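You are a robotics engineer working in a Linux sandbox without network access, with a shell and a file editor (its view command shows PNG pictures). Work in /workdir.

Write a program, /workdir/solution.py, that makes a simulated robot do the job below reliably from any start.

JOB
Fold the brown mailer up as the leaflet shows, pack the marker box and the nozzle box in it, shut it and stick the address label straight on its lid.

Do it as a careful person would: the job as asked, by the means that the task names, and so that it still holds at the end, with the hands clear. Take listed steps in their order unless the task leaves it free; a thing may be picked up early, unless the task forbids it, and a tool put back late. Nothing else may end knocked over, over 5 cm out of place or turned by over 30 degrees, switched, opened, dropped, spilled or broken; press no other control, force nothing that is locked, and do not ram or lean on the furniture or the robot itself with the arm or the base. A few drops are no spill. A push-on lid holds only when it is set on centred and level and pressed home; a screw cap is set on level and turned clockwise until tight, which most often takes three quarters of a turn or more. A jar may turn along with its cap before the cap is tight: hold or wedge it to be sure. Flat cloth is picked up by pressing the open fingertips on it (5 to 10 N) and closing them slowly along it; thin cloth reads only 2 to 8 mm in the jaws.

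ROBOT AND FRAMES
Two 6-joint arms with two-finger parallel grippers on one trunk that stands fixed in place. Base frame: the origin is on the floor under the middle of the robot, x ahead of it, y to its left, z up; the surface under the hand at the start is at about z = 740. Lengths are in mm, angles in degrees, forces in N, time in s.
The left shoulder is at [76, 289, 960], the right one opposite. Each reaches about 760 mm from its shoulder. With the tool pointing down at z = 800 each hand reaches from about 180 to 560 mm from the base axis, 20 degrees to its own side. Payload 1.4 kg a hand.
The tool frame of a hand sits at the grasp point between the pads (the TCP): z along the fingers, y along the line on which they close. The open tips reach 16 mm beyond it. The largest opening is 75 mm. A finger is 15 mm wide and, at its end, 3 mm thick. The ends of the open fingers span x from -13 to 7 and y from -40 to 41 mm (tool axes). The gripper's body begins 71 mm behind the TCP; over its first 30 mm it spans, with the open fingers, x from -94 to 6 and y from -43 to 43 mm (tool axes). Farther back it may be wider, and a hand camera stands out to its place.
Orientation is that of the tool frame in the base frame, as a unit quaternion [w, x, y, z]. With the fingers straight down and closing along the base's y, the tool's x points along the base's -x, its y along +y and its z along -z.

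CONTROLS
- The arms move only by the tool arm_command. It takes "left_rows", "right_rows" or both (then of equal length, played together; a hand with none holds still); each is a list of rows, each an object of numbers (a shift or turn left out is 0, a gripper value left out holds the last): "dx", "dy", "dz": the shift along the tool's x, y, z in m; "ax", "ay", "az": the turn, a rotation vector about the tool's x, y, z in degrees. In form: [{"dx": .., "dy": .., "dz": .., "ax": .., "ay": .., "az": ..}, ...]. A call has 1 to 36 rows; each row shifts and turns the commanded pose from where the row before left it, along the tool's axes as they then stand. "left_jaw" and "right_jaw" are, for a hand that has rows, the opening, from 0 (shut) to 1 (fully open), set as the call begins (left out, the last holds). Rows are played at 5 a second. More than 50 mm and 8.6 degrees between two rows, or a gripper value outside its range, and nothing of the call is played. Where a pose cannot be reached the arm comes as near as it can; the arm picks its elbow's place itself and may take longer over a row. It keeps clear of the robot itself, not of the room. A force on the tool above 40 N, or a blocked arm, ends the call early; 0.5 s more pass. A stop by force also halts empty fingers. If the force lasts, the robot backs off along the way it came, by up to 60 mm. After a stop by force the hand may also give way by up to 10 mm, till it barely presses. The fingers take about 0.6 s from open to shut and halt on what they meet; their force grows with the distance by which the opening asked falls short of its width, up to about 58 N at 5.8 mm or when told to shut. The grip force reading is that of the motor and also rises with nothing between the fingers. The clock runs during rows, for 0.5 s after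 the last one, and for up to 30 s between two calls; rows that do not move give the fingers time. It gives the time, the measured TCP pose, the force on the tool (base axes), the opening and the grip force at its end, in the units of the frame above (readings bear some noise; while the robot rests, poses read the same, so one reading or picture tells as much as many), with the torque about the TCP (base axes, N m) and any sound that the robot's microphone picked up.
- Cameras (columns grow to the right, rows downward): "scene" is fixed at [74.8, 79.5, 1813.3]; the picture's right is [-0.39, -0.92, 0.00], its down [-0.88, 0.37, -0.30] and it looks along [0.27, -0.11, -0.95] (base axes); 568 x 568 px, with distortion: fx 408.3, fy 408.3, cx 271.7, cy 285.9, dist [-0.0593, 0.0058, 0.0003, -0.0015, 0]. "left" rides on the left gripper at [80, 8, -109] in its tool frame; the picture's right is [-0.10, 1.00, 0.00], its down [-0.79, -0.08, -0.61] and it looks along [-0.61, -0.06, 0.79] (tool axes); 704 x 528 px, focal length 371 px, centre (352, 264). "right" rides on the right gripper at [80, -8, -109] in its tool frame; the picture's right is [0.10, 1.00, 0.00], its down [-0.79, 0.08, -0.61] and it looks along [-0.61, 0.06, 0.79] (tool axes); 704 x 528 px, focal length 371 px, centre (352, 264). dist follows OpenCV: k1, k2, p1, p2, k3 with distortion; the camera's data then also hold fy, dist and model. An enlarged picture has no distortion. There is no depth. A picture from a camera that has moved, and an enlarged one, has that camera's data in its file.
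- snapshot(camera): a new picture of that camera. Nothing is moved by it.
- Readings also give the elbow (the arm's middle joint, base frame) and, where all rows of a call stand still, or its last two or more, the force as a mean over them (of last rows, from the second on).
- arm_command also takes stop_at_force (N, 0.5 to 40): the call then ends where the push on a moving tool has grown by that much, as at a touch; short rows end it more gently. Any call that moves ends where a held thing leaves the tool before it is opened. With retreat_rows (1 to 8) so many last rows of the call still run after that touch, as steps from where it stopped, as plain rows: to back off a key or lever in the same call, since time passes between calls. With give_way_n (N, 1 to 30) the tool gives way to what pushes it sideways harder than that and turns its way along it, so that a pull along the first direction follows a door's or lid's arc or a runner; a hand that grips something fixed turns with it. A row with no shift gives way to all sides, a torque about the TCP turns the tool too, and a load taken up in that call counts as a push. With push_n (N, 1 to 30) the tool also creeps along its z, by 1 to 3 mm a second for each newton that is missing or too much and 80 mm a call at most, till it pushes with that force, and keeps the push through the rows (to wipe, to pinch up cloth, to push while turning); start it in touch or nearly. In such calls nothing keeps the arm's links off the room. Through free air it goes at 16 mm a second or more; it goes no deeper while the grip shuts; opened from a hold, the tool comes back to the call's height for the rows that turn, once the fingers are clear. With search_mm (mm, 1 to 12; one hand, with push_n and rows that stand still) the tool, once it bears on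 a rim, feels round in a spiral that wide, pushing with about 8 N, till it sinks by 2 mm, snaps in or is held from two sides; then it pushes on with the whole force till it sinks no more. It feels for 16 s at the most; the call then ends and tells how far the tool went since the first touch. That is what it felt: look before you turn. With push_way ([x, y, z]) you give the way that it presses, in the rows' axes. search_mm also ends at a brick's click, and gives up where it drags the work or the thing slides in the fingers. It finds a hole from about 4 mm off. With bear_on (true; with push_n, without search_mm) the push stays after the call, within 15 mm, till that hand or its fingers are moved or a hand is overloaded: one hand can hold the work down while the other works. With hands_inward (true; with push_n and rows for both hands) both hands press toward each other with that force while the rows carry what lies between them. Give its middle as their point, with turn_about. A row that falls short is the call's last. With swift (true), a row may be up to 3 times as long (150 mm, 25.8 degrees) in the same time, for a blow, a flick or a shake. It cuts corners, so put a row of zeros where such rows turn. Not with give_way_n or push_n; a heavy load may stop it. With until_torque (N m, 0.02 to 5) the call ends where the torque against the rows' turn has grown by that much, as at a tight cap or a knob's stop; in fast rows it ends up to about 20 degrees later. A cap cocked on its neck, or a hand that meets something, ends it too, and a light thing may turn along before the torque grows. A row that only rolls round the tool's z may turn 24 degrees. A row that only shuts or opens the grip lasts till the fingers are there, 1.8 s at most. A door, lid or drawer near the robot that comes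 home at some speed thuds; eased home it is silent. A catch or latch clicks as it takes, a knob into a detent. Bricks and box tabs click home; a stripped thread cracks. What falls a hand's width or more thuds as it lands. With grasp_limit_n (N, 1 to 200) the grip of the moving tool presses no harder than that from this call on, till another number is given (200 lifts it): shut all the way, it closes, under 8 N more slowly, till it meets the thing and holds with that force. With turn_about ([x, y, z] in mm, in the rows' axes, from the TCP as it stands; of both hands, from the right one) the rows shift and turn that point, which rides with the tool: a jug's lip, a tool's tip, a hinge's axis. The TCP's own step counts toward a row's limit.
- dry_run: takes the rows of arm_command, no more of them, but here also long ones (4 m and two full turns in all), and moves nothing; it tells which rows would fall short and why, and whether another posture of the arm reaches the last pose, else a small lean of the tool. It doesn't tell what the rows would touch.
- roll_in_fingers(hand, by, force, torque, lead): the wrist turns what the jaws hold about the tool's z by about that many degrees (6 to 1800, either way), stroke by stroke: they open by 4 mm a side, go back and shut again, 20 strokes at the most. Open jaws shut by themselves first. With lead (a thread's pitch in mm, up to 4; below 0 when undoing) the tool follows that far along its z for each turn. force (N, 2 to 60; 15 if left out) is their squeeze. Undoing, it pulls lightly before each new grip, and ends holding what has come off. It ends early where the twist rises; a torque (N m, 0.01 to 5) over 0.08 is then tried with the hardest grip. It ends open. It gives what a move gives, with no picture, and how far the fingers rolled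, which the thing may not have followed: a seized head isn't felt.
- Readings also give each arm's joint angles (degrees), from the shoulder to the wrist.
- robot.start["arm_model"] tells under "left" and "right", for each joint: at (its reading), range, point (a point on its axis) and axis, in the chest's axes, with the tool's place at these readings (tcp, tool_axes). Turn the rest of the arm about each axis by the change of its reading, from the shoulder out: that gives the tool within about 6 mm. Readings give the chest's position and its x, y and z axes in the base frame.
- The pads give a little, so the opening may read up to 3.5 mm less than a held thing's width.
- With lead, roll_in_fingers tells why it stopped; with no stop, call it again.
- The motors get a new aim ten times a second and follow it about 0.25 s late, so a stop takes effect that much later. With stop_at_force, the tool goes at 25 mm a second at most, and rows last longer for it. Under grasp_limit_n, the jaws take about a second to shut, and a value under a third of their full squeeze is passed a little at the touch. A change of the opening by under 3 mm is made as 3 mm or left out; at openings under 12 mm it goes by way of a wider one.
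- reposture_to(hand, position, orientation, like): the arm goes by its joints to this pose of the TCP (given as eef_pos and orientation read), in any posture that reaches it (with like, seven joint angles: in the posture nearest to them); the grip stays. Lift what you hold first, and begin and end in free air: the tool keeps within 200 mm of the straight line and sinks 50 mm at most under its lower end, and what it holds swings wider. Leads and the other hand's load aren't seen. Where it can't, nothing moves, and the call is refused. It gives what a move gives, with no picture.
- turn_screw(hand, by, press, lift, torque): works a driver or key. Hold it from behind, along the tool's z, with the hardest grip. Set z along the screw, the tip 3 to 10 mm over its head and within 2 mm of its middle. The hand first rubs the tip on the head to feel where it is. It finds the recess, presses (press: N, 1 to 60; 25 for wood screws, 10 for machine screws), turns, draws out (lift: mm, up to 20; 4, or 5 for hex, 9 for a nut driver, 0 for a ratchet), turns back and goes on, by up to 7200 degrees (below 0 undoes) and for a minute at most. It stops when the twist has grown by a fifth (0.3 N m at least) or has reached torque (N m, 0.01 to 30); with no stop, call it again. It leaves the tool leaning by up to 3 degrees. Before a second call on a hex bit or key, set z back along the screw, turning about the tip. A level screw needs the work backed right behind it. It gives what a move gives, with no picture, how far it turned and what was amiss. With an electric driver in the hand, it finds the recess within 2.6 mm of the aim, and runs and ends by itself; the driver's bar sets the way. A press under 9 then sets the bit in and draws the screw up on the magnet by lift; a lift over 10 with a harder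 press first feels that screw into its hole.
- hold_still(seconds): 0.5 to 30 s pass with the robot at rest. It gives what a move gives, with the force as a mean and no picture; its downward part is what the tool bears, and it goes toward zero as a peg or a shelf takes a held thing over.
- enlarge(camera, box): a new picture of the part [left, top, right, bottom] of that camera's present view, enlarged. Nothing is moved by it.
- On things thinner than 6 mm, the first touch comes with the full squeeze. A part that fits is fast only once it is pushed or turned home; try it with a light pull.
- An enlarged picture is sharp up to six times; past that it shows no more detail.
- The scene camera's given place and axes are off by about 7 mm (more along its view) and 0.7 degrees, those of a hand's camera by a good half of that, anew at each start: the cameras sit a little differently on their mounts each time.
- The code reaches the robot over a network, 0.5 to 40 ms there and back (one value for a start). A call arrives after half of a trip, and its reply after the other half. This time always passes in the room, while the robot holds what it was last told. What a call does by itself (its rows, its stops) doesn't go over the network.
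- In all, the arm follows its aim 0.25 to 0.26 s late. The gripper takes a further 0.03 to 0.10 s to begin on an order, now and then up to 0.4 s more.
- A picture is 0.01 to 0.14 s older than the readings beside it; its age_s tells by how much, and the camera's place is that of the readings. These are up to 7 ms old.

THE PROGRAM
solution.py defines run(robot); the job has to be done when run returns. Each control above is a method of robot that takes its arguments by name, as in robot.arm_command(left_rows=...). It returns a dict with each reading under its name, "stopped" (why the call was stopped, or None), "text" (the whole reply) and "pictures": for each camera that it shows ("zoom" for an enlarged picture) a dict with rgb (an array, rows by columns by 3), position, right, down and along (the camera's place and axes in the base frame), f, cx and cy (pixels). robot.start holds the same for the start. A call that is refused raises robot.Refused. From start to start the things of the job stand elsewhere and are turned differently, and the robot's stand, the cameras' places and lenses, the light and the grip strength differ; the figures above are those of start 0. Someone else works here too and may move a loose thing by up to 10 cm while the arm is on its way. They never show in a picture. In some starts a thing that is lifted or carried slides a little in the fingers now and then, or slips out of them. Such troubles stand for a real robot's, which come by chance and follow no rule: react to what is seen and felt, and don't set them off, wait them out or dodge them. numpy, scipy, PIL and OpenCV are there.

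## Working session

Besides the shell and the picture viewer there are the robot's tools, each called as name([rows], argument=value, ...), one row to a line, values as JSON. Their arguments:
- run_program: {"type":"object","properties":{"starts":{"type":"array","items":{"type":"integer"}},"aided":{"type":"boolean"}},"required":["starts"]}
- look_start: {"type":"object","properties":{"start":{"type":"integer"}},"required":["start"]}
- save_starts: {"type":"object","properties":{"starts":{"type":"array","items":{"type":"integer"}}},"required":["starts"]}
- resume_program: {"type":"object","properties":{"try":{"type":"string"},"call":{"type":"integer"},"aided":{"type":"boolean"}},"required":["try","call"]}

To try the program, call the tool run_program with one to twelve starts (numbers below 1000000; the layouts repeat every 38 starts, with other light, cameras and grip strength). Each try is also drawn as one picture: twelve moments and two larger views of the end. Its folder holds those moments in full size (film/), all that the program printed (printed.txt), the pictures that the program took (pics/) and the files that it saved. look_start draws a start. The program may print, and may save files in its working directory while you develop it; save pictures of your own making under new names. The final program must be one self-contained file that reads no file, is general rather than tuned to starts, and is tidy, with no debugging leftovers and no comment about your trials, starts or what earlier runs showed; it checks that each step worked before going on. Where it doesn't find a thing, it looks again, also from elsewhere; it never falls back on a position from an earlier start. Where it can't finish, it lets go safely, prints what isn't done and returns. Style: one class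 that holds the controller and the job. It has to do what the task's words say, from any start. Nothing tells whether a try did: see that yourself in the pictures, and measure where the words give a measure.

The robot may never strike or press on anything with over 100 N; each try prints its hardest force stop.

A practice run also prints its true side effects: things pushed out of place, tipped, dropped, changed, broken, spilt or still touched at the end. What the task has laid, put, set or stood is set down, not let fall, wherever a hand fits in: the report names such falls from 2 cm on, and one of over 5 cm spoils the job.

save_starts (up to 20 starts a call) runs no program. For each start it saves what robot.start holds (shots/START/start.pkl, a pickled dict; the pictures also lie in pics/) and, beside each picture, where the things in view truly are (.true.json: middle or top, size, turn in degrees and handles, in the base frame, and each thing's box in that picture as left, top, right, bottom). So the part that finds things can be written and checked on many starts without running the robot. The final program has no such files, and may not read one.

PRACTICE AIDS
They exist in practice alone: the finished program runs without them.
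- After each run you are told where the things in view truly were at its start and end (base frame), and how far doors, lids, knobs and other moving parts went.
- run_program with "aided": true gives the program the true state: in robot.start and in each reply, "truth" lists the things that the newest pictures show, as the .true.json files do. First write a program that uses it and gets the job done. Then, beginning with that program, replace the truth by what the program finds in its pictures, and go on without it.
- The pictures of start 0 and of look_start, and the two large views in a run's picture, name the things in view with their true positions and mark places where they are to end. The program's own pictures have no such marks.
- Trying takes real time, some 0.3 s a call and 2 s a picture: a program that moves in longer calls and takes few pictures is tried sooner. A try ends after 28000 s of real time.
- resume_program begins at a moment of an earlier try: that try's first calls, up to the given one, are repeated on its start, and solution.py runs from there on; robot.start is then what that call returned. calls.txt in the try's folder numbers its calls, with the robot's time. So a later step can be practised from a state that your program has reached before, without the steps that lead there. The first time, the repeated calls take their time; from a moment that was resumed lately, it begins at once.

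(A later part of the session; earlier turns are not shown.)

```bash
cd /workdir; cat build.py; cat t/log.sh; cat t/st.py; cat t/plan.py; cat dev/ed.py; ls runs | tail -30
```

```text
import re,sys
W='/workdir/w/'
head='''"""Folds the brown mailer, packs the marker box and the nozzle box, shuts the lid and sticks the address label on.

The mailer is kept as a model of hinged panels, which is fitted to the pictures before and after each step. The flat blank also
serves to calibrate the arms and cameras. Each step is rehearsed on the model first, and the mailer is shifted to where it works.
"""
'''
geo=open(W+'geo.py').read().rstrip()
parts=[]
for f in('ctl','eye','ops','lid','job'):
    s=open(W+f+'.py').read(); s=s[s.index('\n',s.index('\nclass ')+1)+1:].rstrip(); parts.append(s)
out=head+geo+'\n\n\nclass MailerJob:\n    """The controller of both arms and the job that they do."""\n\n'+'\n\n'.join(parts)+'\n\n\ndef run(robot):\n    MailerJob(robot).run()\n'
open(sys.argv[1] if len(sys.argv)>1 else '/workdir/solution.py','w').write(out); print(len(out.split('\n')),'lines; longest',max(map(len,out.split('\n'))))
#!/bin/bash
r=$1; shift
for k in "$@"; do echo "--- $k"; grep -E "^==|way|!!|>>|PRINT|Error|look.*step|STOP|File|locate" runs/${r}_start$k/log.txt | awk '/^==/{printf "\n%s %s", $2, $(NF-2); next} {sub(/^ +/,""); sub(/look [0-9]+ step /,""); sub(/PRINT Trouble while trying to [a-z ]*:/,"T:"); printf " | %s", substr($0,1,130)}' | sed -e 's/ moved / mv/g' -e 's/ [0-9.]*s |/ |/g' -e 's/ [0-9.]*s$//'; echo; done
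import sys,glob; sys.path.insert(0,'/workdir/t')
from why import *
np.set_printoptions(precision=0,suppress=True,linewidth=170)
def st(run,n=None):
    N=sorted(int(f.split('/')[-1][:-4]) for f in glob.glob(f'/workdir/runs/{run}/st/*.pkl')); n=n or N[-1]
    s=J.__new__(J); s.__dict__=pickle.load(open(f'/workdir/runs/{run}/st/{n}.pkl','rb')); s.log=[]; s.reading={'left_width':75,'right_width':75}; return s
def show(s):
    print(np.array(s.table),{n:(*map(int,M[:2,3]),round(yaw_of(M))) for n,M in s.where.items()})
    pts=rims_of(bodies('mailer',np.eye(4),s.angles))[0,::2]; print(' here',round(s.room(s.M,pts)))
    name,h,ways=next(s.steps())
    for w in ways: print(' ',w,why(s,s.M,{'label': ('label', 'feeder'), 'pack': (*BOXES, 'board')}.get(w[0], ()),*w))
if __name__=='__main__':
    for a in sys.argv[1:]: print(a); show(st(*a.split('/')))
import sys,json; sys.path.insert(0,'/workdir/w')
from stub import *
from job import *
def truth(i):
    D={}
    for c in ('scene','left','right'):
        for t in json.load(open(f'/workdir/shots/{i}/pics/000_{c}.true.json'))['things']: D[t['name']]=t
    return D
class J(Job):
    def look(s,*a): return 0
    def locate(s,*a): pass
    def inspect(s,*a): pass
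    def settle(s,*a): pass
    def expect(s,f,t):
        if 'place' in t or 'way' in t: super().expect(f,t)
    def joints(s,h): return s.goal[h] if hasattr(s,'log') else super().joints(h)
    def play(s,h,p,**k): s.sent[h]=p[-1]; s.reading={**s.reading,h+'_width':max(s.jaw[h],2)}
    def call(s,*a,**k): pass
    def arrange(s,ways,*t):
        w=super().arrange(ways,*t); mv=w[0] in('carry','drag'); k=0 if mv else ways.index(w)
        s.log.append('[%s %s %d,%d,%d]'%(w[0][0]+w[2][0],''.join(x[0] for x in w[3].split())+str(w[5]) if w[0]=='carry' else w[3],*w[1][:2,3],round(yaw_of(w[1]))) if mv else ''.join(x[0] for x in w[0].split('_'))+(str(k) if k else '')+(str(w[3][1:]).replace(' ','') if w[0]=='pack' and any(w[3][2:]) else '')); return w
    def step(s,name,hinges,ways):
        import io,contextlib
        o=io.StringIO()
        with contextlib.redirect_stdout(o): a=super().step(name,hinges,ways)
        if o.getvalue(): raise RuntimeError(o.getvalue().strip())
        return a
def setup(k):
    r=Stub(k); s=J(r); s.log=[]; T=truth(k); W=pickle.load(open(f'/tmp/ov{k}.pkl','rb'))[1]
    f=lambda n,dy,z: flat(*T[n]['centre'][:2],T[n]['yaw']+dy,z)
    s.where={'mailer':f('brown mailer',0,740)}; m=s.M[:2,3]
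    s.where['leaflet']=W.get('leaflet',flat(m[0]+200,m[1]+370,-90))
    for n in BOXES: s.where[n]=f(n,90,758)
    s.where['board']=between(*(s.where[n] for n in BOXES),.5); s.where['board'][2,3]=744
    s.where['label']=s.where['feeder']=f('address label',0,815) if 'address label' in T else flat(380,-400,-90,815)
    s.table=(min(pickle.load(open('/workdir/t/edges.pkl','rb'))[k][0],m[0]-104),1100)
    for h in HANDS: s.park(h)
    return s
if __name__=='__main__':
  for k in map(int,sys.argv[1:]):
    t=time.time(); s=setup(k); o='(%d,%d,%d)'%(*s.M[:2,3],yaw_of(s.M))
    try: s.work()
    except RuntimeError as e: s.log.append(f'FAIL {e}')
    print(k,o,' '.join(s.log),'%.0fs'%(time.time()-t),flush=True)
def sub(f,a,b):
    f='/workdir/w/'+f; s=open(f).read(); assert s.count(a)==1,(f,a,s.count(a)); open(f,'w').write(s.replace(a,b))
def span(f,a,b,new):
    f='/workdir/w/'+f; s=open(f).read(); assert s.count(a)==1,(f,a,s.count(a)); i=s.index(a); j=s.index(b,i+1) if b else len(s); open(f,'w').write(s[:i]+new+s[j:])
066_start0
066_start13
066_start24
066_start25
066_start35
067_start13
068_start0
068_start1
068_start13
068_start19
068_start2
068_start24
068_start6
069_start13
070_start13
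071_start13
072_start13
073_start13
074_start13
075_start13
076_start38
076_start39
076_start40
076_start42
076_start44
076_start48
076_start57
076_start62
076_start63
076_start73
```

```bash
cd /workdir; cat t/why.py; grep -n "" runs/076_start44/log.txt | tail -75 | cut -c1-200
```

```text
import sys; sys.path.insert(0,'/workdir/t')
from plan import *
def why(s,M,touching,*way):
    rec=[]
    class W(type(s)):
        def follow(g,h,path,**k):
            f=sys._getframe(1); fr=[]
            while f and f.f_code.co_name!='rehearse':
                if f.f_code.co_name not in('move','travel','bear'): fr.append('%s:%d'%(f.f_code.co_name,f.f_lineno))
                f=f.f_back
            g.fr=fr[0]; return super().follow(h,path,**k)
        def apart(g,h,c,r,postures):
            o,z=g.spheres(OTHER[h],postures[OTHER[h]],g.jaw[OTHER[h]]); D=np.linalg.norm(c[...,None,:]-o,axis=-1)-z-r[:,None]
            k='cmd' if postures is g.sent else 'goal'
            if hasattr(g,'fr') and c.ndim==3:
                i=np.unravel_index(D.argmin(),D.shape); rec.append((D.min().round(),k,'arm',g.fr,h[0],int(i[-2]),int(i[-1]))); rec.append((box_gap(c,r,PLATFORM).min().round(),k,'platform',g.fr,h[0]))
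            return super().apart(h,c,r,postures)
        def clearance(g,h,q,jaw,touching=()):
            if hasattr(g,'fr') and np.ndim(q)==2:
                c,r=g.spheres(h,q,jaw)
                for n in g.where:
                    if n not in touching: rec.append((min(box_gap(c,r,(F@b.centre,b.half)).min() for F,b in g.parts(n)).round(),n,g.fr,h[0]))
            return super().clearance(h,q,jaw,touching)
        def move(g,*a,**k):
            try: super().move(*a,**k)
            except RuntimeError as e: rec.append((-99,str(e),sys._getframe(1).f_lineno)); raise
        def travel(g,*a,**k):
            try: super().travel(*a,**k)
            except RuntimeError as e: rec.append((-99,str(e),sys._getframe(1).f_lineno)); raise
    t=copy.copy(s); t.__class__=W; r=t.rehearse(M,touching,*way)
    return round(r),[' '.join(map(str,x)) for x in sorted(rec,key=lambda x:x[0])[:3] if x[0]<12]
if __name__=='__main__':
    s=setup(35)
    for sp in((408,-31,-90),(395,0,-90),(440,0,-90),(400,-150,-90),(380,-150,-120),(450,60,-60)):
        for h in HANDS: print(sp,h,*why(s,flat(*sp),(),'front_wall',h))
    s.locked=HANDS; s.angles={n:90. for n in PANELS}; s.angles['bottom']=0
    for end in(1,-1): print(why(s,flat(380,0,-90),('label','feeder'),'label','right',end,55))
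143:  way front_ear left left 0s
144:  look 304 hold sr moved 0 M(428,-139,-90) err (0,-0,0.4) 0.99/517 fw 77/82 0.2s
145:     305 hold 31 r at [164.3   5.   10.7] lag [ 0.7 -0.   1.3] w 75.0 lead 0.6 
146:     306 hold 33 r at [165.1   2.8   0.9] lag [-0.1  2.2  3.1] w 74.8 lead 5.4 
147:  look 310 front_ear slr moved 1 M(428,-138,-91) err (-0,-2,0.4) 0.94/372 fw 77/82 0.3s
148:     311 front_ear 183 l at [-118.2  -64.4   36.7] lag [ 0.4 -0.4  1.8] w 32.4 lead 0.8 
149:  grip 315 l 0 -> 2.4 
150:     316 front_ear 186 l at [-65.6 -44.8  42.7] lag [-0.  -0.2 -2.4] w 2.4 lead 3.4 
151:     318 front_ear 188 l at [-91.3 -32.1  42.6] lag [-1.   0.8 -1.4] w 2.4 lead 0.7 
152:     320 front_ear 190 l at [-93.1 -34.8  94.1] lag [ 0.8 -0.2  2. ] w 25.4 lead 1.2 
153:     321 lift 275 r at [188.6   3.9  55.7] lag [1.2 1.8 3.3] w 75.0 lead 1.0 
154:  look 326 step sr moved 1 M(429,-139,-91) err (0,-1,0.4) 1.00/413 1.00/408 fw 77/82 lfe 83/85 0.3s
155:== 327 raise the back wall t=581 real=898 cpu=44
156:  way back_wall right 0s
157:  look 331 hold slr moved 1 M(429,-140,-91) err (1,-1,0.4) 0.97/345 fw 77/82 0.2s
158:     332 hold 31 l at [-30.   -7.6  12.7] lag [ 0.  -2.4 -0.7] w 50.0 lead 1.4 
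159:     335 hold 33 l at [-37.9 -13.8  -2.9] lag [7.9 3.8 6.9] w 49.8 lead 5.9 
160:  look 339 swing slr moved 1 M(429,-139,-91) err (-0,-0,0.4) 0.89/337 fw 77/82 0.2s
161:     340 swing 210 r at [90.7 81.4 23.5] lag [ 0.8  1.  -0.1] w 26.0 lead 1.1 
162:  grip 341 r 0 -> 2.0 
163:     342 swing 213 r at [92.1 55.1 32.7] lag [-0.6  2.4  2.7] w 2.0 lead 0.9 
164:     344 swing 218 r at [91.3 69.8 29.4] lag [0.2 2.1 2.2] w 2.0 lead 0.8 
165:     346 swing 220 r at [95.1 50.3 80.8] lag [0.5 0.4 1.4] w 26.0 lead 0.9 
166:  look 349 back_wall slr moved 1 M(429,-138,-91) err (-1,-0,0.2) 0.91/273 0.94/296 fw 77/82 bw 22/22 0.5s
167:  look 353 swing slr moved 1 M(429,-138,-91) err (-0,-0,0.3) 0.93/297 fw 77/82 0.2s
168:     354 swing 210 r at [89.3 71.4 32.5] lag [ 2.2  0.8 -0.9] w 26.0 lead 1.2 
169:  grip 357 r 0 -> 2.0 
170:     358 swing 213 r at [92.1 43.1 30.7] lag [-0.6  1.5  2.5] w 2.0 lead 0.9 
171:     360 swing 218 r at [91.7 63.2 32.4] lag [-0.2  0.6  2.2] w 2.0 lead 0.7 
172:     362 swing 220 r at [95.  49.5 86.9] lag [0.3 0.2 0.7] w 26.0 lead 1.0 
173:  look 365 back_wall slr moved 0 M(429,-138,-91) err (-1,-0,0.4) 0.79/230 0.93/280 fw 77/82 bw 34/34 0.5s
174:  look 369 swing slr moved 0 M(429,-138,-91) err (-1,-0,0.4) 0.92/288 fw 77/82 0.2s
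175:     370 swing 210 r at [89.9 63.6 33.9] lag [1.6 1.5 0.4] w 26.0 lead 1.2 
176:  grip 375 r 0 -> 2.0 
177:     376 swing 213 r at [92.5 34.3 27.1] lag [-1.   3.5  2.8] w 2.0 lead 1.2 
178:     378 swing 218 r at [91.7 56.4 34.4] lag [-0.2  2.6  0.9] w 2.0 lead 1.2 
179:     380 swing 220 r at [92.9 49.5 87. ] lag [ 1.9 -0.4  2.3] w 26.0 lead 1.4 
180:  look 383 back_wall slr moved 1 M(430,-138,-90) err (-1,0,0.5) 0.72/210 0.92/273 fw 77/82 bw 42/41 0.5s
181:     384 lift 275 l at [-50.1  -9.8  57.8] lag [ 1.5 -0.9  2.5] w 50.0 lead 1.0 
182:  look 390 step sr moved 1 M(429,-138,-90) err (-0,-0,0.4) 0.95/374 0.97/400 fw 77/82 bw 41/41 0.3s
183:== 391 lock the first side wall t=691 real=1091 cpu=48
184:  way side_wall left 0s
185:  look 394 swing sr moved 1 M(430,-139,-90) err (-0,0,0.5) 0.98/394 fw 77/82 0.2s
186:     395 swing 210 r at [89.7 60.4 34.5] lag [1.8 0.8 0.6] w 25.6 lead 0.9 
187:  grip 399 r 0 -> 2.0 
188:     400 swing 213 r at [90.7 34.1 26. ] lag [0.9 0.4 1.4] w 2.0 lead 1.1 
189:     402 bear 37 r at [90.1 33.5 63.9] lag [1.4 0.9 1.5] w 2.0 lead 1.0 
190:     403 roll 266 l at [-236.1   23.8    4.5] lag [1.4 0.2 1.2] w 0.0 lead 0.6 
191:     405 roll 268 l at [-221.4   21.8   17.4] lag [8.6 1.  6.3] w 0.0 lead 1.6 
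192:     406 bear 37 r at [93.1 38.9 30.9] lag [-1.6 -4.4 -3.5] w 2.0 lead 0.8 
193:     407 bear 37 r at [92.6 32.9 23.7] lag [-1.1  1.6  3.7] w 2.0 lead 8.1 
194:     408 roll 271 l at [-154.4   12.6   96.9] lag [ 0.6 -6.6 -2.9] w 0.0 lead 1.2 
195:     409 roll 273 l at [-156.9   11.6   97.4] lag [-3.4 -5.6 -5.9] w 14.0 lead 1.6 
196:     410 roll 273 l at [-163.6   11.5   94.7] lag [-5.2 -5.5 -6.2] w 31.8 lead 1.2 
197:     411 roll 273 l at [-172.    11.8   92.1] lag [-5.3 -5.8 -6.7] w 49.6 lead 1.1 
198:     412 roll 274 l at [-67.2  11.5  53. ] lag [-5.5 -1.5 -3.3] w 49.8 lead 3.5 
199:     413 roll 278 l at [-79.7  12.1  49.9] lag [-4.8 -0.1  0.1] w 25.2 lead 1.9 
200:     415 roll 280 l at [-80.5  26.5  34.2] lag [-6.  -0.5 -8.2] w 25.2 lead 1.8 
201:     416 latch 287 l at [-84.   34.2  32.9] lag [ -6.   -6.2 -13.9] w 17.0 lead 1.9 
202:     418 latch 289 l at [-85.8  33.6  27.5] lag [ -4.2  -5.6 -13.5] w 12.4 lead 8.8 
203:  >> 419 stopped in row 2 (left hand): the force on the tool passed its limit at 40 N (the readings are from after the stop); the commanded pose is now the measured one
204:  PRINT Trouble while trying to lock the first side wall: the left arm was stopped: stopped in row 2 (left hand): the force on the tool passed its limit at 40 N (the readings are from after the st
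205:     420 lift 275 l at [-100.4   -1.7   41.6] lag [15.1  3.1 26.1] w 16.4 lead 3.4 
206:     422 lift 275 r at [91.7  2.3 74.7] lag [2.1 1.8 3. ] w 16.0 lead 1.2 
207:  look 432 step sr moved 0 M(430,-139,-90) err (394,-514,-83.5) tilt 83 0.00/0 0.00/0 0.00/0 0.00/0 fw 77/82 liw 0/56 bw 96/46 low 48/50 lwt 0/45 row 96/1 rwt 44/0 riw 0/? 1.9s
208:== 433 lock the first side wall t=767 real=1230 cpu=51
209:  way side_wall left 0s
210:  look 438 swing sr moved 0 M(430,-139,-90) err (394,-514,-83.5) tilt 83 0.00/0 0.00/0 fw 77/82 liw 0/56 bw 96/46 lwt 0/45 row 96/1 rwt 44/0 0.7s
211:     439 swing 210 r at [91.1 34.4 27.3] lag [0.4 1.  0.9] w 26.4 lead 1.0 
212:  grip 440 r 0 -> 0.0 
213:  !! 440 the right hand missed the right back ear
214:  PRINT Trouble while trying to lock the first side wall: the right hand missed the right back ear.
215:     441 lift 275 r at [93.8  6.3 80.8] lag [ 0.1 -1.8 -1.2] w 0.0 lead 0.8 
216:  look 445 step s moved 0 M(430,-139,-90) err (394,-513,-83.5) tilt 83 0.00/0 0.00/0 0.00/0 0.00/0 fw 77/82 liw 0/56 bw 96/46 low 48/50 lwt 0/45 row 96/1 rwt 44/0 riw 0/? 1.0s
217:== 446 GAVE UP t=788 real=1269 cpu=54
```

```bash
cd /workdir; for k in 38 39 40 42 44 48 57 62 63 73; do echo "--- $k"; grep -E "latch|click" runs/076_start$k/log.txt | awk '/latch/{ if ($3==291 || 1) printf "%s:%s ", $3, $0 ~ /at/ ? "" : ""; next} {print}' | cut -c1-300; done
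```

```text
--- 38
287: 289: 287: 289: 287: 289: 287: 289:   >> 445 heard: click, click
287: 289: 294: 287:   >> 509 heard: click, click | stopped in row 2 (right hand): the held thing left the tool; the commanded pose is now the measured one
289: 294: 
--- 39
287: 289: 287:   >> 416 heard: click, click
289: 294: 287:   >> 462 heard: click, click | stopped in row 2 (left hand): the held thing left the tool; the commanded pose is now the measured one
289: 294: 
--- 40
287: 289: 287: 289: 287: 289: 287: 289: 287: 289: 287: 289:   >> 464 heard: click, click
287: 289: 294: 287:   >> 525 heard: click, click | stopped in row 2 (right hand): the held thing left the tool; the commanded pose is now the measured one
289: 294: 
--- 42
287: 289: 287:   >> 419 heard: click, click
289: 294: 287:   >> 477 heard: click, click
289: 294: 
--- 44
287: 289: 
--- 48
287: 289: 287: 289: 287:   >> 425 heard: click, click
289: 294: 287: 289: 287: 289: 287: 289: 287:   >> 497 heard: click, click
289: 294: 
--- 57
287: 289: 287: 289:   >> 436 heard: click, click
287: 289: 294: 287: 289: 287:   >> 502 heard: click, click
289: 294: 
--- 62
287: 289: 287: 289: 287: 289: 287: 289: 287: 289: 287: 289:   >> 444 heard: click, click
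287: 289: 294: 287:   >> 491 heard: click, click | stopped in row 13 (right hand): the held thing left the tool; the commanded pose is now the measured one
289: 294: 
--- 63
287: 289: 287: 289: 287: 289: 287: 289: 287:   >> 423 heard: click, click
289: 294: 287:   >> 470 heard: click, click
289: 294: 
--- 73
287: 289: 287: 289: 287:   >> 432 heard: click, click
289: 294: 287: 289: 287: 289: 287: 289: 287: 289: 287: 289: 287: 289: 287: 289: 287: 289:   >> 518 heard: click, click
287: 289: 294: 
```

```bash
cd /workdir; for k in 38 39 40 42 48 57 62 63 73; do echo "--- $k"; grep -E "latch|click|roll 280" runs/076_start$k/log.txt | sed -e 's/  */ /g' -e 's/heard: //' | cut -c1-100; done | head -170
```

```text
--- 38
 432 roll 280 l at [-80.6 21.9 25.7] lag [-5.9 4.1 0.3] w 24.6 lead 1.2 
 433 latch 287 l at [-84.4 26.1 21.5] lag [-5.6 1.9 -2.5] w 14.7 lead 1.1 
 435 latch 289 l at [-90.3 23.6 10.5] lag [0.3 4.4 3.5] w 10.2 lead 9.0 
 436 latch 287 l at [-87.9 29.8 18.6] lag [-2.1 -1.8 0.4] w 15.4 lead 1.0 
 438 latch 289 l at [-91.1 24.5 10.4] lag [1.1 3.5 3.6] w 9.6 lead 9.4 
 439 latch 287 l at [-86.3 29.8 19.6] lag [-3.7 -1.8 -0.6] w 14.7 lead 1.0 
 441 latch 289 l at [-90.8 23.3 9.4] lag [0.8 4.7 4.6] w 10.2 lead 8.7 
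 442 latch 287 l at [-87. 30.2 20.7] lag [-3. -2.2 -1.7] w 15.4 lead 0.8 
 444 latch 289 l at [-91.4 22.4 8.9] lag [1.4 5.6 5.1] w 9.9 lead 9.3 
 >> 445 click, click
 445 latch 287 l at [-87.8 30.2 20.8] lag [-2.2 -2.2 -1.8] w 15.0 lead 0.7 
 447 latch 289 l at [-90.6 26.3 10.5] lag [0.6 1.7 3.5] w 9.6 lead 10.1 
 450 latch 294 l at [-87. 31.6 24.3] lag [-3. -3.6 -2.3] w 15.7 lead 0.9 
 507 roll 280 r at [81.6 22.9 27.6] lag [ 4.9 3.1 -1.6] w 24.3 lead 1.6 
 508 latch 287 r at [83.2 27.5 28.3] lag [ 6.8 0.5 -9.3] w 16.6 lead 2.4 
 >> 509 click, click | stopped in row 2 (right hand): the held thing left the tool; the commanded po
 512 latch 289 r at [90. 23.4 10.5] lag [0. 4.6 3.5] w 10.2 lead 7.4 
 515 latch 294 r at [88.1 32.2 29.1] lag [ 1.9 -4.2 -7.1] w 16.3 lead 0.7 
--- 39
 410 roll 280 r at [78.4 25. 31.6] lag [ 8.1 1. -5.6] w 25.0 lead 1.5 
 411 latch 287 r at [83.1 32.6 29.8] lag [ 6.9 -4.6 -10.8] w 15.3 lead 1.5 
 413 latch 289 r at [86.1 25. 11.2] lag [3.9 3. 2.8] w 10.4 lead 7.7 
 414 latch 287 r at [86.1 29. 18.2] lag [ 3.9 -1. 0.8] w 14.6 lead 1.2 
 >> 416 click, click
 416 latch 289 r at [86.8 24.2 10.6] lag [3.2 3.8 3.4] w 9.5 lead 7.7 
 419 latch 294 r at [86.3 27.6 20.8] lag [3.7 0.4 1.2] w 15.7 lead 1.2 
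 460 roll 280 l at [-83.3 19.9 24.2] lag [-3.2 6.1 1.8] w 25.2 lead 1.5 
 461 latch 287 l at [-84.7 26.6 24.6] lag [-5.3 1.4 -5.6] w 17.1 lead 2.1 
 >> 462 click, click | stopped in row 2 (left hand): the held thing left the tool; the commanded pos
 465 latch 289 l at [-89.8 20.7 9. ] lag [-0.2 7.3 5. ] w 9.7 lead 9.4 
 468 latch 294 l at [-89.9 30.4 23.9] lag [-0.1 -2.4 -1.9] w 15.8 lead 0.7 
--- 40
 443 roll 280 l at [-78.4 20.5 24.2] lag [-8.1 5.5 1.8] w 24.9 lead 1.4 
 444 latch 287 l at [-84.3 27. 22.5] lag [-5.7 1. -3.5] w 13.0 lead 1.1 
 446 latch 289 l at [-87.2 23.7 10.3] lag [-2.8 4.3 3.7] w 10.7 lead 8.0 
 447 latch 287 l at [-83.8 28.3 17.4] lag [-6.2 -0.3 1.6] w 14.8 lead 1.7 
 449 latch 289 l at [-87.6 24.5 10.7] lag [-2.4 3.5 3.3] w 9.9 lead 8.4 
 450 latch 287 l at [-83.8 28.9 18.4] lag [-6.2 -0.9 0.6] w 15.1 lead 1.2 
 452 latch 289 l at [-88.1 24.1 9.7] lag [-1.9 3.9 4.3] w 10.4 lead 8.4 
 453 latch 287 l at [-86.4 28.4 17.2] lag [-3.6 -0.4 1.8] w 15.4 lead 1.2 
 455 latch 289 l at [-87.5 24.7 10.1] lag [-2.5 3.3 3.9] w 10.1 lead 8.5 
 456 latch 287 l at [-87.5 30.6 17.5] lag [-2.5 -2.6 1.5] w 15.1 lead 1.5 
 460 latch 289 l at [-89.1 25.2 9.8] lag [-0.9 2.8 4.2] w 8.7 lead 7.6 
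 461 latch 287 l at [-86.4 29.4 18.2] lag [-3.6 -1.4 0.8] w 14.8 lead 1.0 
 463 latch 289 l at [-89.1 25.2 9. ] lag [-0.9 2.8 5. ] w 10.4 lead 7.9 
 >> 464 click, click
 464 latch 287 l at [-89. 27.8 17.6] lag [-1. 0.2 1.4] w 15.4 lead 0.9 
 466 latch 289 l at [-89.6 23.3 7.7] lag [-0.4 4.7 6.3] w 11.0 lead 7.9 
 469 latch 294 l at [-89.7 30.3 22.8] lag [-0.3 -2.3 -0.8] w 16.2 lead 1.0 
 521 roll 280 r at [81. 21.3 24.8] lag [5.5 4.7 1.2] w 25.2 lead 1.4 
 524 latch 287 r at [84.5 27.2 25.4] lag [ 5.5 0.8 -6.4] w 13.9 lead 2.1 
 >> 525 click, click | stopped in row 2 (right hand): the held thing left the tool; the commanded po
 528 latch 289 r at [85.9 17.8 5.6] lag [ 4.1 10.2 8.4] w 9.9 lead 11.1 
 531 latch 294 r at [89.7 26.8 20.7] lag [0.3 1.2 1.3] w 15.9 lead 1.0 
--- 42
 413 roll 280 l at [-79.9 23.6 26. ] lag [-6.6 2.4 0. ] w 25.0 lead 1.4 
 414 latch 287 l at [-84. 26.8 22.5] lag [-6. 1.2 -3.5] w 15.2 lead 1.4 
 416 latch 289 l at [-88.9 24.7 13. ] lag [-1.1 3.3 1. ] w 10.4 lead 8.0 
 417 latch 287 l at [-88.6 32.3 22. ] lag [-1.4 -4.3 -3. ] w 15.4 lead 0.7 
 >> 419 click, click
 419 latch 289 l at [-88.5 27.3 12.7] lag [-1.5 0.7 1.3] w 9.9 lead 8.4 
 422 latch 294 l at [-87.5 30.6 25.6] lag [-2.5 -2.6 -3.6] w 15.9 lead 0.5 
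 473 roll 280 r at [82.2 22.5 25.8] lag [4.3 3.5 0.2] w 24.9 lead 1.3 
 474 latch 287 r at [83.5 26.2 26. ] lag [ 6.5 1.8 -7. ] w 17.6 lead 2.1 
 >> 477 click, click
 478 latch 289 r at [91.2 23.7 8.9] lag [-1.2 4.3 5.1] w 9.8 lead 8.3 
 481 latch 294 r at [89.2 31.1 22.4] lag [ 0.8 -3.1 -0.4] w 15.8 lead 1.0 
--- 48
 414 roll 280 l at [-79.6 24.9 25.8] lag [-6.9 1.1 0.2] w 25.1 lead 1.8 
 415 latch 287 l at [-83.6 28.9 21. ] lag [-6.4 -0.9 -2. ] w 15.4 lead 0.9 
 419 latch 289 l at [-89.2 26. 10.7] lag [-0.8 2. 3.3] w 9.8 lead 10.1 
 420 latch 287 l at [-84.9 30.9 18.8] lag [-5.1 -2.9 0.2] w 14.7 lead 1.3 
 422 latch 289 l at [-89.5 25.3 9.9] lag [-0.5 2.7 4.1] w 9.9 lead 10.2 
 423 latch 287 l at [-87.8 30.3 20.8] lag [-2.2 -2.3 -1.8] w 14.9 lead 0.8 
 >> 425 click, click
 425 latch 289 l at [-89.2 22.4 8.7] lag [-0.8 5.6 5.3] w 10.9 lead 9.2 
 428 latch 294 l at [-88.3 28.6 22.5] lag [-1.7 -0.6 -0.5] w 15.8 lead 1.0 
 483 roll 280 r at [81.7 22.8 24.8] lag [4.8 3.2 1.2] w 25.3 lead 1.1 
 484 latch 287 r at [82.9 27.4 24.9] lag [ 7.1 0.6 -5.9] w 18.7 lead 1.7 
 488 latch 289 r at [91.3 23.7 11.5] lag [-1.3 4.3 2.5] w 10.4 lead 8.9 
 489 latch 287 r at [87.7 30.6 22.6] lag [ 2.3 -2.6 -3.6] w 15.4 lead 0.5 
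 491 latch 289 r at [90.5 26.4 13. ] lag [-0.5 1.6 1. ] w 10.1 lead 9.2 
 492 latch 287 r at [88.5 32.3 23. ] lag [ 1.5 -4.3 -4. ] w 15.0 lead 0.6 
 494 latch 289 r at [90.8 25.1 11.9] lag [-0.8 2.9 2.1] w 11.0 lead 8.3 
 495 latch 287 r at [88.5 30.7 21.6] lag [ 1.5 -2.7 -2.6] w 15.0 lead 0.7 
 >> 497 click, click
 497 latch 289 r at [91.1 25.4 10.6] lag [-1.1 2.6 3.4] w 9.8 lead 8.6 
 500 latch 294 r at [88.7 30.8 24.5] lag [ 1.3 -2.8 -2.5] w 15.8 lead 0.7 
--- 57
 427 roll 280 l at [-78.3 23.5 26.6] lag [-8.2 2.5 -0.6] w 24.9 lead 2.1 
 428 latch 287 l at [-81.6 28.2 22.6] lag [-8.4 -0.2 -3.6] w 15.1 lead 1.2 
 432 latch 289 l at [-86.3 23.3 9.7] lag [-3.7 4.7 4.3] w 10.1 lead 9.1 
 433 latch 287 l at [-84.2 31.1 19.9] lag [-5.8 -3.1 -0.9] w 15.4 lead 1.1 
 435 latch 289 l at [-87. 23.5 9.2] lag [-3. 4.5 4.8] w 9.9 lead 9.1 
 >> 436 click, click
 436 latch 287 l at [-86.4 31.3 21.1] lag [-3.6 -3.3 -2.1] w 15.1 lead 0.8 
 438 latch 289 l at [-88.4 22.3 7. ] lag [-1.6 5.7 7. ] w 11.0 lead 8.6 
 441 latch 294 l at [-87.1 31.7 23.4] lag [-2.9 -3.7 -1.4] w 15.9 lead 1.0 
 494 roll 280 r at [82.5 21.4 24.7] lag [4. 4.6 1.3] w 24.6 lead 1.2 
 495 latch 287 r at [83.2 25.5 24.9] lag [ 6.8 2.5 -5.9] w 18.0 lead 1.8 
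 499 latch 289 r at [87. 23.3 10.1] lag [3. 4.7 3.9] w 11.0 lead 10.0 
 500 latch 287 r at [87.2 30. 18.7] lag [ 2.8 -2. 0.3] w 15.1 lead 1.1 
 >> 502 click, click
 502 latch 289 r at [89.5 23.4 9.2] lag [0.5 4.6 4.8] w 8.4 lead 9.4 
 505 latch 294 r at [87. 31.4 23.4] lag [ 3. -3.4 -1.4] w 15.4 lead 1.0 
--- 62
 423 roll 280 l at [-78.4 22.2 25.2] lag [-8.1 3.8 0.8] w 25.1 lead 1.8 
 424 latch 287 l at [-83.3 28.3 22.8] lag [-6.7 -0.3 -3.8] w 15.4 lead 1.3 
 428 latch 289 l at [-87.5 24.9 9. ] lag [-2.5 3.1 5. ] w 10.3 lead 12.2 
 429 latch 287 l at [-84.4 30.4 19.5] lag [-5.6 -2.4 -0.5] w 15.4 lead 1.6 
 431 latch 289 l at [-88.2 23.9 8.4] lag [-1.8 4.1 5.6] w 10.1 lead 11.5 
 432 latch 287 l at [-85.2 30.8 18.8] lag [-4.8 -2.8 0.2] w 15.2 lead 1.4 
 434 latch 289 l at [-88.6 22.5 7.9] lag [-1.4 5.5 6.1] w 10.3 lead 11.2 
 435 latch 287 l at [-87.5 30.6 20.7] lag [-2.5 -2.6 -1.7] w 15.4 lead 1.0 
 437 latch 289 l at [-88.6 20.5 7.8] lag [-1.4 7.5 6.2] w 10.8 lead 10.4 
 438 latch 287 l at [-86.6 28.5 18.1] lag [-3.4 -0.5 0.9] w 15.0 lead 1.2 
 440 latch 289 l at [-89.3 21.8 8.2] lag [-0.7 6.2 5.8] w 9.7 lead 11.0 
 441 latch 287 l at [-86.2 28.9 19.1] lag [-3.8 -0.9 -0.1] w 14.7 lead 1.6 
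 443 latch 289 l at [-89.3 19.6 7.4] lag [-0.7 8.4 6.6] w 10.6 lead 10.6 
 >> 444 click, click
 444 latch 287 l at [-89. 29. 19.5] lag [-1. -1. -0.5] w 14.5 lead 0.8 
 446 latch 289 l at [-90.1 18.6 6.1] lag [0.1 9.4 7.9] w 11.3 lead 11.1 
 449 latch 294 l at [-89.7 29.5 22.5] lag [-0.3 -1.5 -0.5] w 16.3 lead 0.8 
 488 roll 280 r at [80.5 22.4 26. ] lag [6. 3.6 0. ] w 25.1 lead 1.3 
 489 latch 287 r at [82.4 25.5 26. ] lag [ 7.6 2.5 -7. ] w 18.6 lead 2.3 
 >> 491 click, click | stopped in row 13 (right hand): the held thing left the tool; the commanded p
 493 latch 289 r at [90.5 26.7 10.7] lag [-0.5 1.3 3.3] w 9.7 lead 9.4 
 496 latch 294 r at [89.1 27.6 22.8] lag [ 0.9 0.4 -0.8] w 15.6 lead 1.2 
--- 63
 404 roll 280 l at [-75.8 24.1 25.6] lag [-10.7 1.9 0.4] w 25.9 lead 1.6 
 405 latch 287 l at [-80.6 30.2 24.6] lag [-9.4 -2.2 -5.6] w 15.6 lead 1.2 
 411 latch 289 l at [-89.2 27.6 12.1] lag [-0.8 0.4 1.9] w 10.0 lead 9.8 
 412 latch 287 l at [-86.5 29.2 18.2] lag [-3.5 -1.2 0.8] w 15.1 lead 1.4 
 414 latch 289 l at [-89. 23.1 11.1] lag [-1. 4.9 2.9] w 9.8 lead 7.3 
 415 latch 287 l at [-85.7 27.3 17.1] lag [-4.3 0.7 1.9] w 14.8 lead 1.6 
 417 latch 289 l at [-88.5 21.4 10.7] lag [-1.5 6.6 3.3] w 10.9 lead 7.2 
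 418 latch 287 l at [-85.4 25.6 15.6] lag [-4.6 2.4 3.4] w 15.0 lead 1.9 
 420 latch 289 l at [-89.4 20.2 9.1] lag [-0.6 7.8 4.9] w 10.1 lead 6.9 
 421 latch 287 l at [-88.8 25.2 15.3] lag [-1.2 2.8 3.7] w 15.2 lead 1.2 
 >> 423 click, click
 423 latch 289 l at [-90. 19.6 8.5] lag [-0. 8.4 5.5] w 8.8 lead 6.6 
 426 latch 294 l at [-88.8 25.4 19.5] lag [-1.2 2.6 2.5] w 15.9 lead 1.4 
 466 roll 280 r at [80.9 21.9 25.4] lag [5.6 4.1 0.6] w 24.3 lead 1.3 
 467 latch 287 r at [82.3 26.1 25.8] lag [ 7.7 1.9 -6.8] w 17.4 lead 2.1 
 >> 470 click, click
 471 latch 289 r at [87. 21.1 6.1] lag [3. 6.9 7.9] w 10.0 lead 10.4 
 474 latch 294 r at [88.4 29.4 22.3] lag [ 1.6 -1.4 -0.3] w 16.0 lead 0.9 
--- 73
 421 roll 280 l at [-81.6 25. 29.4] lag [-4.9 1. -3.4] w 23.4 lead 1.7 
 424 latch 287 l at [-86.4 30.9 26.3] lag [-3.6 -2.9 -7.3] w 13.7 lead 1.6 
 426 latch 289 l at [-90.7 24. 6.9] lag [0.7 4. 7.1] w 9.4 lead 11.2 
 427 latch 287 l at [-85.6 29.8 16.5] lag [-4.4 -1.8 2.5] w 14.5 lead 1.6 
 429 latch 289 l at [-91.7 22.7 5.6] lag [1.7 5.3 8.4] w 9.6 lead 9.8 
 430 latch 287 l at [-85.8 29.2 17.1] lag [-4.2 -1.2 1.9] w 14.8 lead 1.3 
 >> 432 click, click
 432 latch 289 l at [-90.5 22. 5.9] lag [0.5 6. 8.1] w 10.7 lead 10.5 
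 435 latch 294 l at [-88.6 30.7 22.5] lag [-1.4 -2.7 -0.5] w 15.8 lead 0.9 
 491 roll 280 r at [81.2 21.8 26.9] lag [ 5.3 4.2 -0.9] w 25.2 lead 1.5 
 492 latch 287 r at [82.4 24.6 26.9] lag [ 7.6 3.4 -7.9] w 17.8 lead 2.2 
 496 latch 289 r at [87.1 21.3 11.5] lag [2.9 6.7 2.5] w 10.5 lead 8.4 
 497 latch 287 r at [87. 29.9 18.8] lag [ 3. -1.9 0.1] w 14.5 lead 1.0 
 499 latch 289 r at [88.8 22.8 11.1] lag [1.2 5.2 2.9] w 10.3 lead 9.0 
 500 latch 287 r at [87.5 30.2 20.7] lag [ 2.5 -2.2 -1.7] w 15.3 lead 0.7 
 502 latch 289 r at [88.3 24.4 11.9] lag [1.7 3.6 2.1] w 10.7 lead 9.1 
 503 latch 287 r at [87.3 31.6 21.4] lag [ 2.7 -3.6 -2.4] w 14.5 lead 0.7 
 505 latch 289 r at [88.2 26.1 12.4] lag [1.8 1.9 1.6] w 10.2 lead 10.2 
 506 latch 287 r at [87.4 30.4 21.3] lag [ 2.6 -2.4 -2.3] w 15.1 lead 0.6 
 508 latch 289 r at [89.3 24.2 11.9] lag [0.7 3.8 2.1] w 10.0 lead 9.8 
 509 latch 287 r at [86.6 31.6 22.5] lag [ 3.4 -3.6 -3.5] w 15.0 lead 0.6 
```

```bash
cd /workdir; grep -n "" runs/076_start63/log.txt | tail -42 | cut -c1-200; echo; grep -n "" runs/076_start40/log.txt | tail -42 | cut -c1-200
```

```text
236:     504 stow 52 l at [ 4.2 11.5 34.8] lag [ -6.5 -12.5 -17.6] w 48.6 lead 2.9 
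237:  !! 504 the marker box does not go down into the mailer
238:     505 lift 275 l at [-5.5 -0.7 84.2] lag [ 3.2 -0.3  3. ] w 48.6 lead 1.1 
239:     507 pack 27 l at [-318.5  249.1   24.6] lag [ 1.3 -1.  -4.6] w 47.8 lead 1.2 
240:  PRINT Trouble while trying to pack the marker box: the marker box does not go down into the mailer.
241:     509 lift 275 l at [-333.2  228.3   71.2] lag [0.1 4.6 4.6] w 61.8 lead 0.7 
242:  look 514 step slr moved 5 M(427,1,-88) err (-1,0,0.0) 0.83/241  0.2s
243:discover 520 mb [650. 342.] -68 (1,0,-0.2)
244:== 521 pack the marker box t=854 real=1531 cpu=45
245:  way pack marker box left (-1, 40, 14, 0) 0s
246:  locate 523 marker box l moved 4 0 err (0,4,0.3) 0.56/50 0.56/50
247:     524 pack 16 l at [-336.4  231.    37.1] lag [-0.7  4.2  1.9] w 74.8 lead 1.8 
248:     529 pack 18 l at [-337.4  245.7   30.9] lag [  0.3 -10.4 -16.9] w 74.8 lead 1.8 
249:  grip 530 l 0 -> 48.8 
250:     531 carry 44 l at [-339.4  228.2   43.4] lag [ 2.4  6.6 15.5] w 48.8 lead 6.1 
251:  >> 532 stopped in row 15 (left hand): the arm was blocked; the commanded pose is now the measured one
252:     533 lift 275 l at [-196.1  -31.1  151.4] lag [ 0.7 -5.6 -4.5] w 48.8 lead 0.7 
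253:  >> 534 left hand out of reach, approached as far as the arm can: row 22 (row 22: the arm can't take that pose from this posture; short by 12.0 mm and 1.0 degrees)
254:  PRINT Trouble while trying to pack the marker box: the left arm was stopped: out of reach.
255:  >> 537 heard: thud, thud
256:  look 540 step slr moved 0 M(427,1,-88) err (-1,0,0.1) 0.82/247  0.1s
257:discover 562 mb [654. 345.] -67 (140,372,16.3)
258:Traceback (most recent call last):
259:  File "/workdir/w/dev.py", line 122, in main
260:    s.work()
261:    ~~~~~~^^
262:  File "/workdir/w/dev.py", line 99, in work
263:    tries.append((step[0],s.step(*step)))
264:                          ~~~~~~^^^^^^^
265:  File "/workdir/w/job.py", line 178, in step
266:    self.refind(arguments[0] if action == 'pack' else 'label')
267:    ~~~~~~~~~~~^^^^^^^^^^^^^^^^^^^^^^^^^^^^^^^^^^^^^^^^^^^^^^^
268:  File "/workdir/w/job.py", line 133, in refind
269:    self.discover(name, least=1)
270:    ~~~~~~~~~~~~~^^^^^^^^^^^^^^^
271:  File "/workdir/w/dev.py", line 81, in discover
272:    try: super().discover(*names,**k)
273:         ~~~~~~~~~~~~~~~~^^^^^^^^^^^^
274:  File "/workdir/w/eye.py", line 188, in discover
275:    raise RuntimeError(f"cannot find the {' or the '.join(missing)}")
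276:RuntimeError: cannot find the marker box
277:

249:  look 543 step slr moved 3 M(397,-31,-84) err (3,0,-0.2) 0.80/312 0.82/337 rwt 88/89 row 90/89 riw 88/89 bw 90/? 0.6s
250:== 544 pack the marker box t=888 real=1487 cpu=57
251:  way pack marker box left (-1, 10, 0, 0) 0s
252:  !! 546 the marker box has moved
253:  locate 546 marker box l moved 25 10 err (4,3,-1.0) 0.85/62 0.85/62
254:  PRINT Trouble while trying to pack the marker box: the marker box has moved.
255:  look 550 step slr moved 0 M(397,-31,-84) err (3,0,-0.2) 0.84/323  0.2s
256:discover 556 mb [471. 243.] -50 (2,1,-0.9)
257:== 557 pack the marker box t=899 real=1512 cpu=60
258:  way pack marker box left (-1, 10, 0, 0) 0s
259:  locate 559 marker box l moved 3 1 err (4,3,-0.4) 0.88/79 0.88/79
260:     560 pack 16 l at [-266.7  101.    37.7] lag [0.3 1.2 1.3] w 74.8 lead 0.8 
261:     562 pack 18 l at [-266.3  100.9   13. ] lag [-0.1  1.3  1. ] w 74.8 lead 0.6 
262:  grip 563 l 0 -> 47.3 
263:     564 carry 44 l at [-266.7  101.1   58.6] lag [0.2 1.  0.4] w 47.0 lead 1.0 
264:     565 carry 44 l at [-192.2  -22.    85.3] lag [1.1 1.4 2. ] w 47.0 lead 0.9 
265:  look 568 stow slr moved 0 M(397,-31,-84) err (3,0,-0.1) 0.93/329  0.2s
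266:     569 carry 44 l at [ -2.7 -13.7  81.3] lag [1.5 1.  3. ] w 47.0 lead 0.7 
267:     571 stow 52 l at [-4.8 -5.4 11.5] lag [ 3.7  2.8 -4.4] w 47.0 lead 2.1 
268:     573 stow 55 l at [-22.2 -16.4 101.4] lag [ 1.  -0.2  0.9] w 58.9 lead 0.8 
269:  locate 574 marker box l moved 11 1 err (-0,2,-0.8) 0.86/66 0.95/71
270:  look 579 step slr moved 11 M(390,-30,-82) err (2,0,-0.4) 0.84/340  0.2s
271:== 580 pack the nozzle box t=933 real=1561 cpu=61
272:  way pack nozzle box left (-1, 10, 0, 0) 0s
273:  !! 582 the nozzle box has moved
274:  locate 582 nozzle box l moved 29 11 err (1,3,-0.3) 0.17/10 0.79/37
275:  PRINT Trouble while trying to pack the nozzle box: the nozzle box has moved.
276:  look 586 step slr moved 0 M(390,-30,-82) err (2,0,-0.4) 0.87/351  0.2s
277:discover 592 nb [408. 188.] -49 (2,1,0.5)
278:== 593 pack the nozzle box t=946 real=1585 cpu=63
279:  way pack nozzle box left (-1, 10, 0, 0) 0s
280:  locate 595 nozzle box l moved 2 1 err (1,3,-0.7) 0.91/53 0.91/53
281:     596 pack 16 l at [-212.6   54.5   47.8] lag [-3.  -8.6 -8.8] w 74.8 lead 1.7 
282:     601 pack 18 l at [-202.5   80.4   38.9] lag [-13.  -34.5 -24.9] w 74.8 lead 3.4 
283:  grip 602 l 0 -> 41.8 
284:     603 carry 44 l at [-214.5   44.8   58.7] lag [-1.   1.1  0.3] w 28.1 lead 0.7 
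285:  !! 603 the nozzle box has slipped out
286:  PRINT Trouble while trying to pack the nozzle box: the nozzle box has slipped out.
287:     605 lift 275 l at [-221.7   42.2  118.7] lag [ 0.2 -0.2 -0.1] w 42.0 lead 0.7 
288:  look 610 step slr moved 21 M(395,-39,-88) err (2,0,-0.6) 0.85/352  0.2s
289:discover 616 nb [394. 193.] -52 (3,2,0.1)
290:== 617 GAVE UP t=977 real=1634 cpu=65
```

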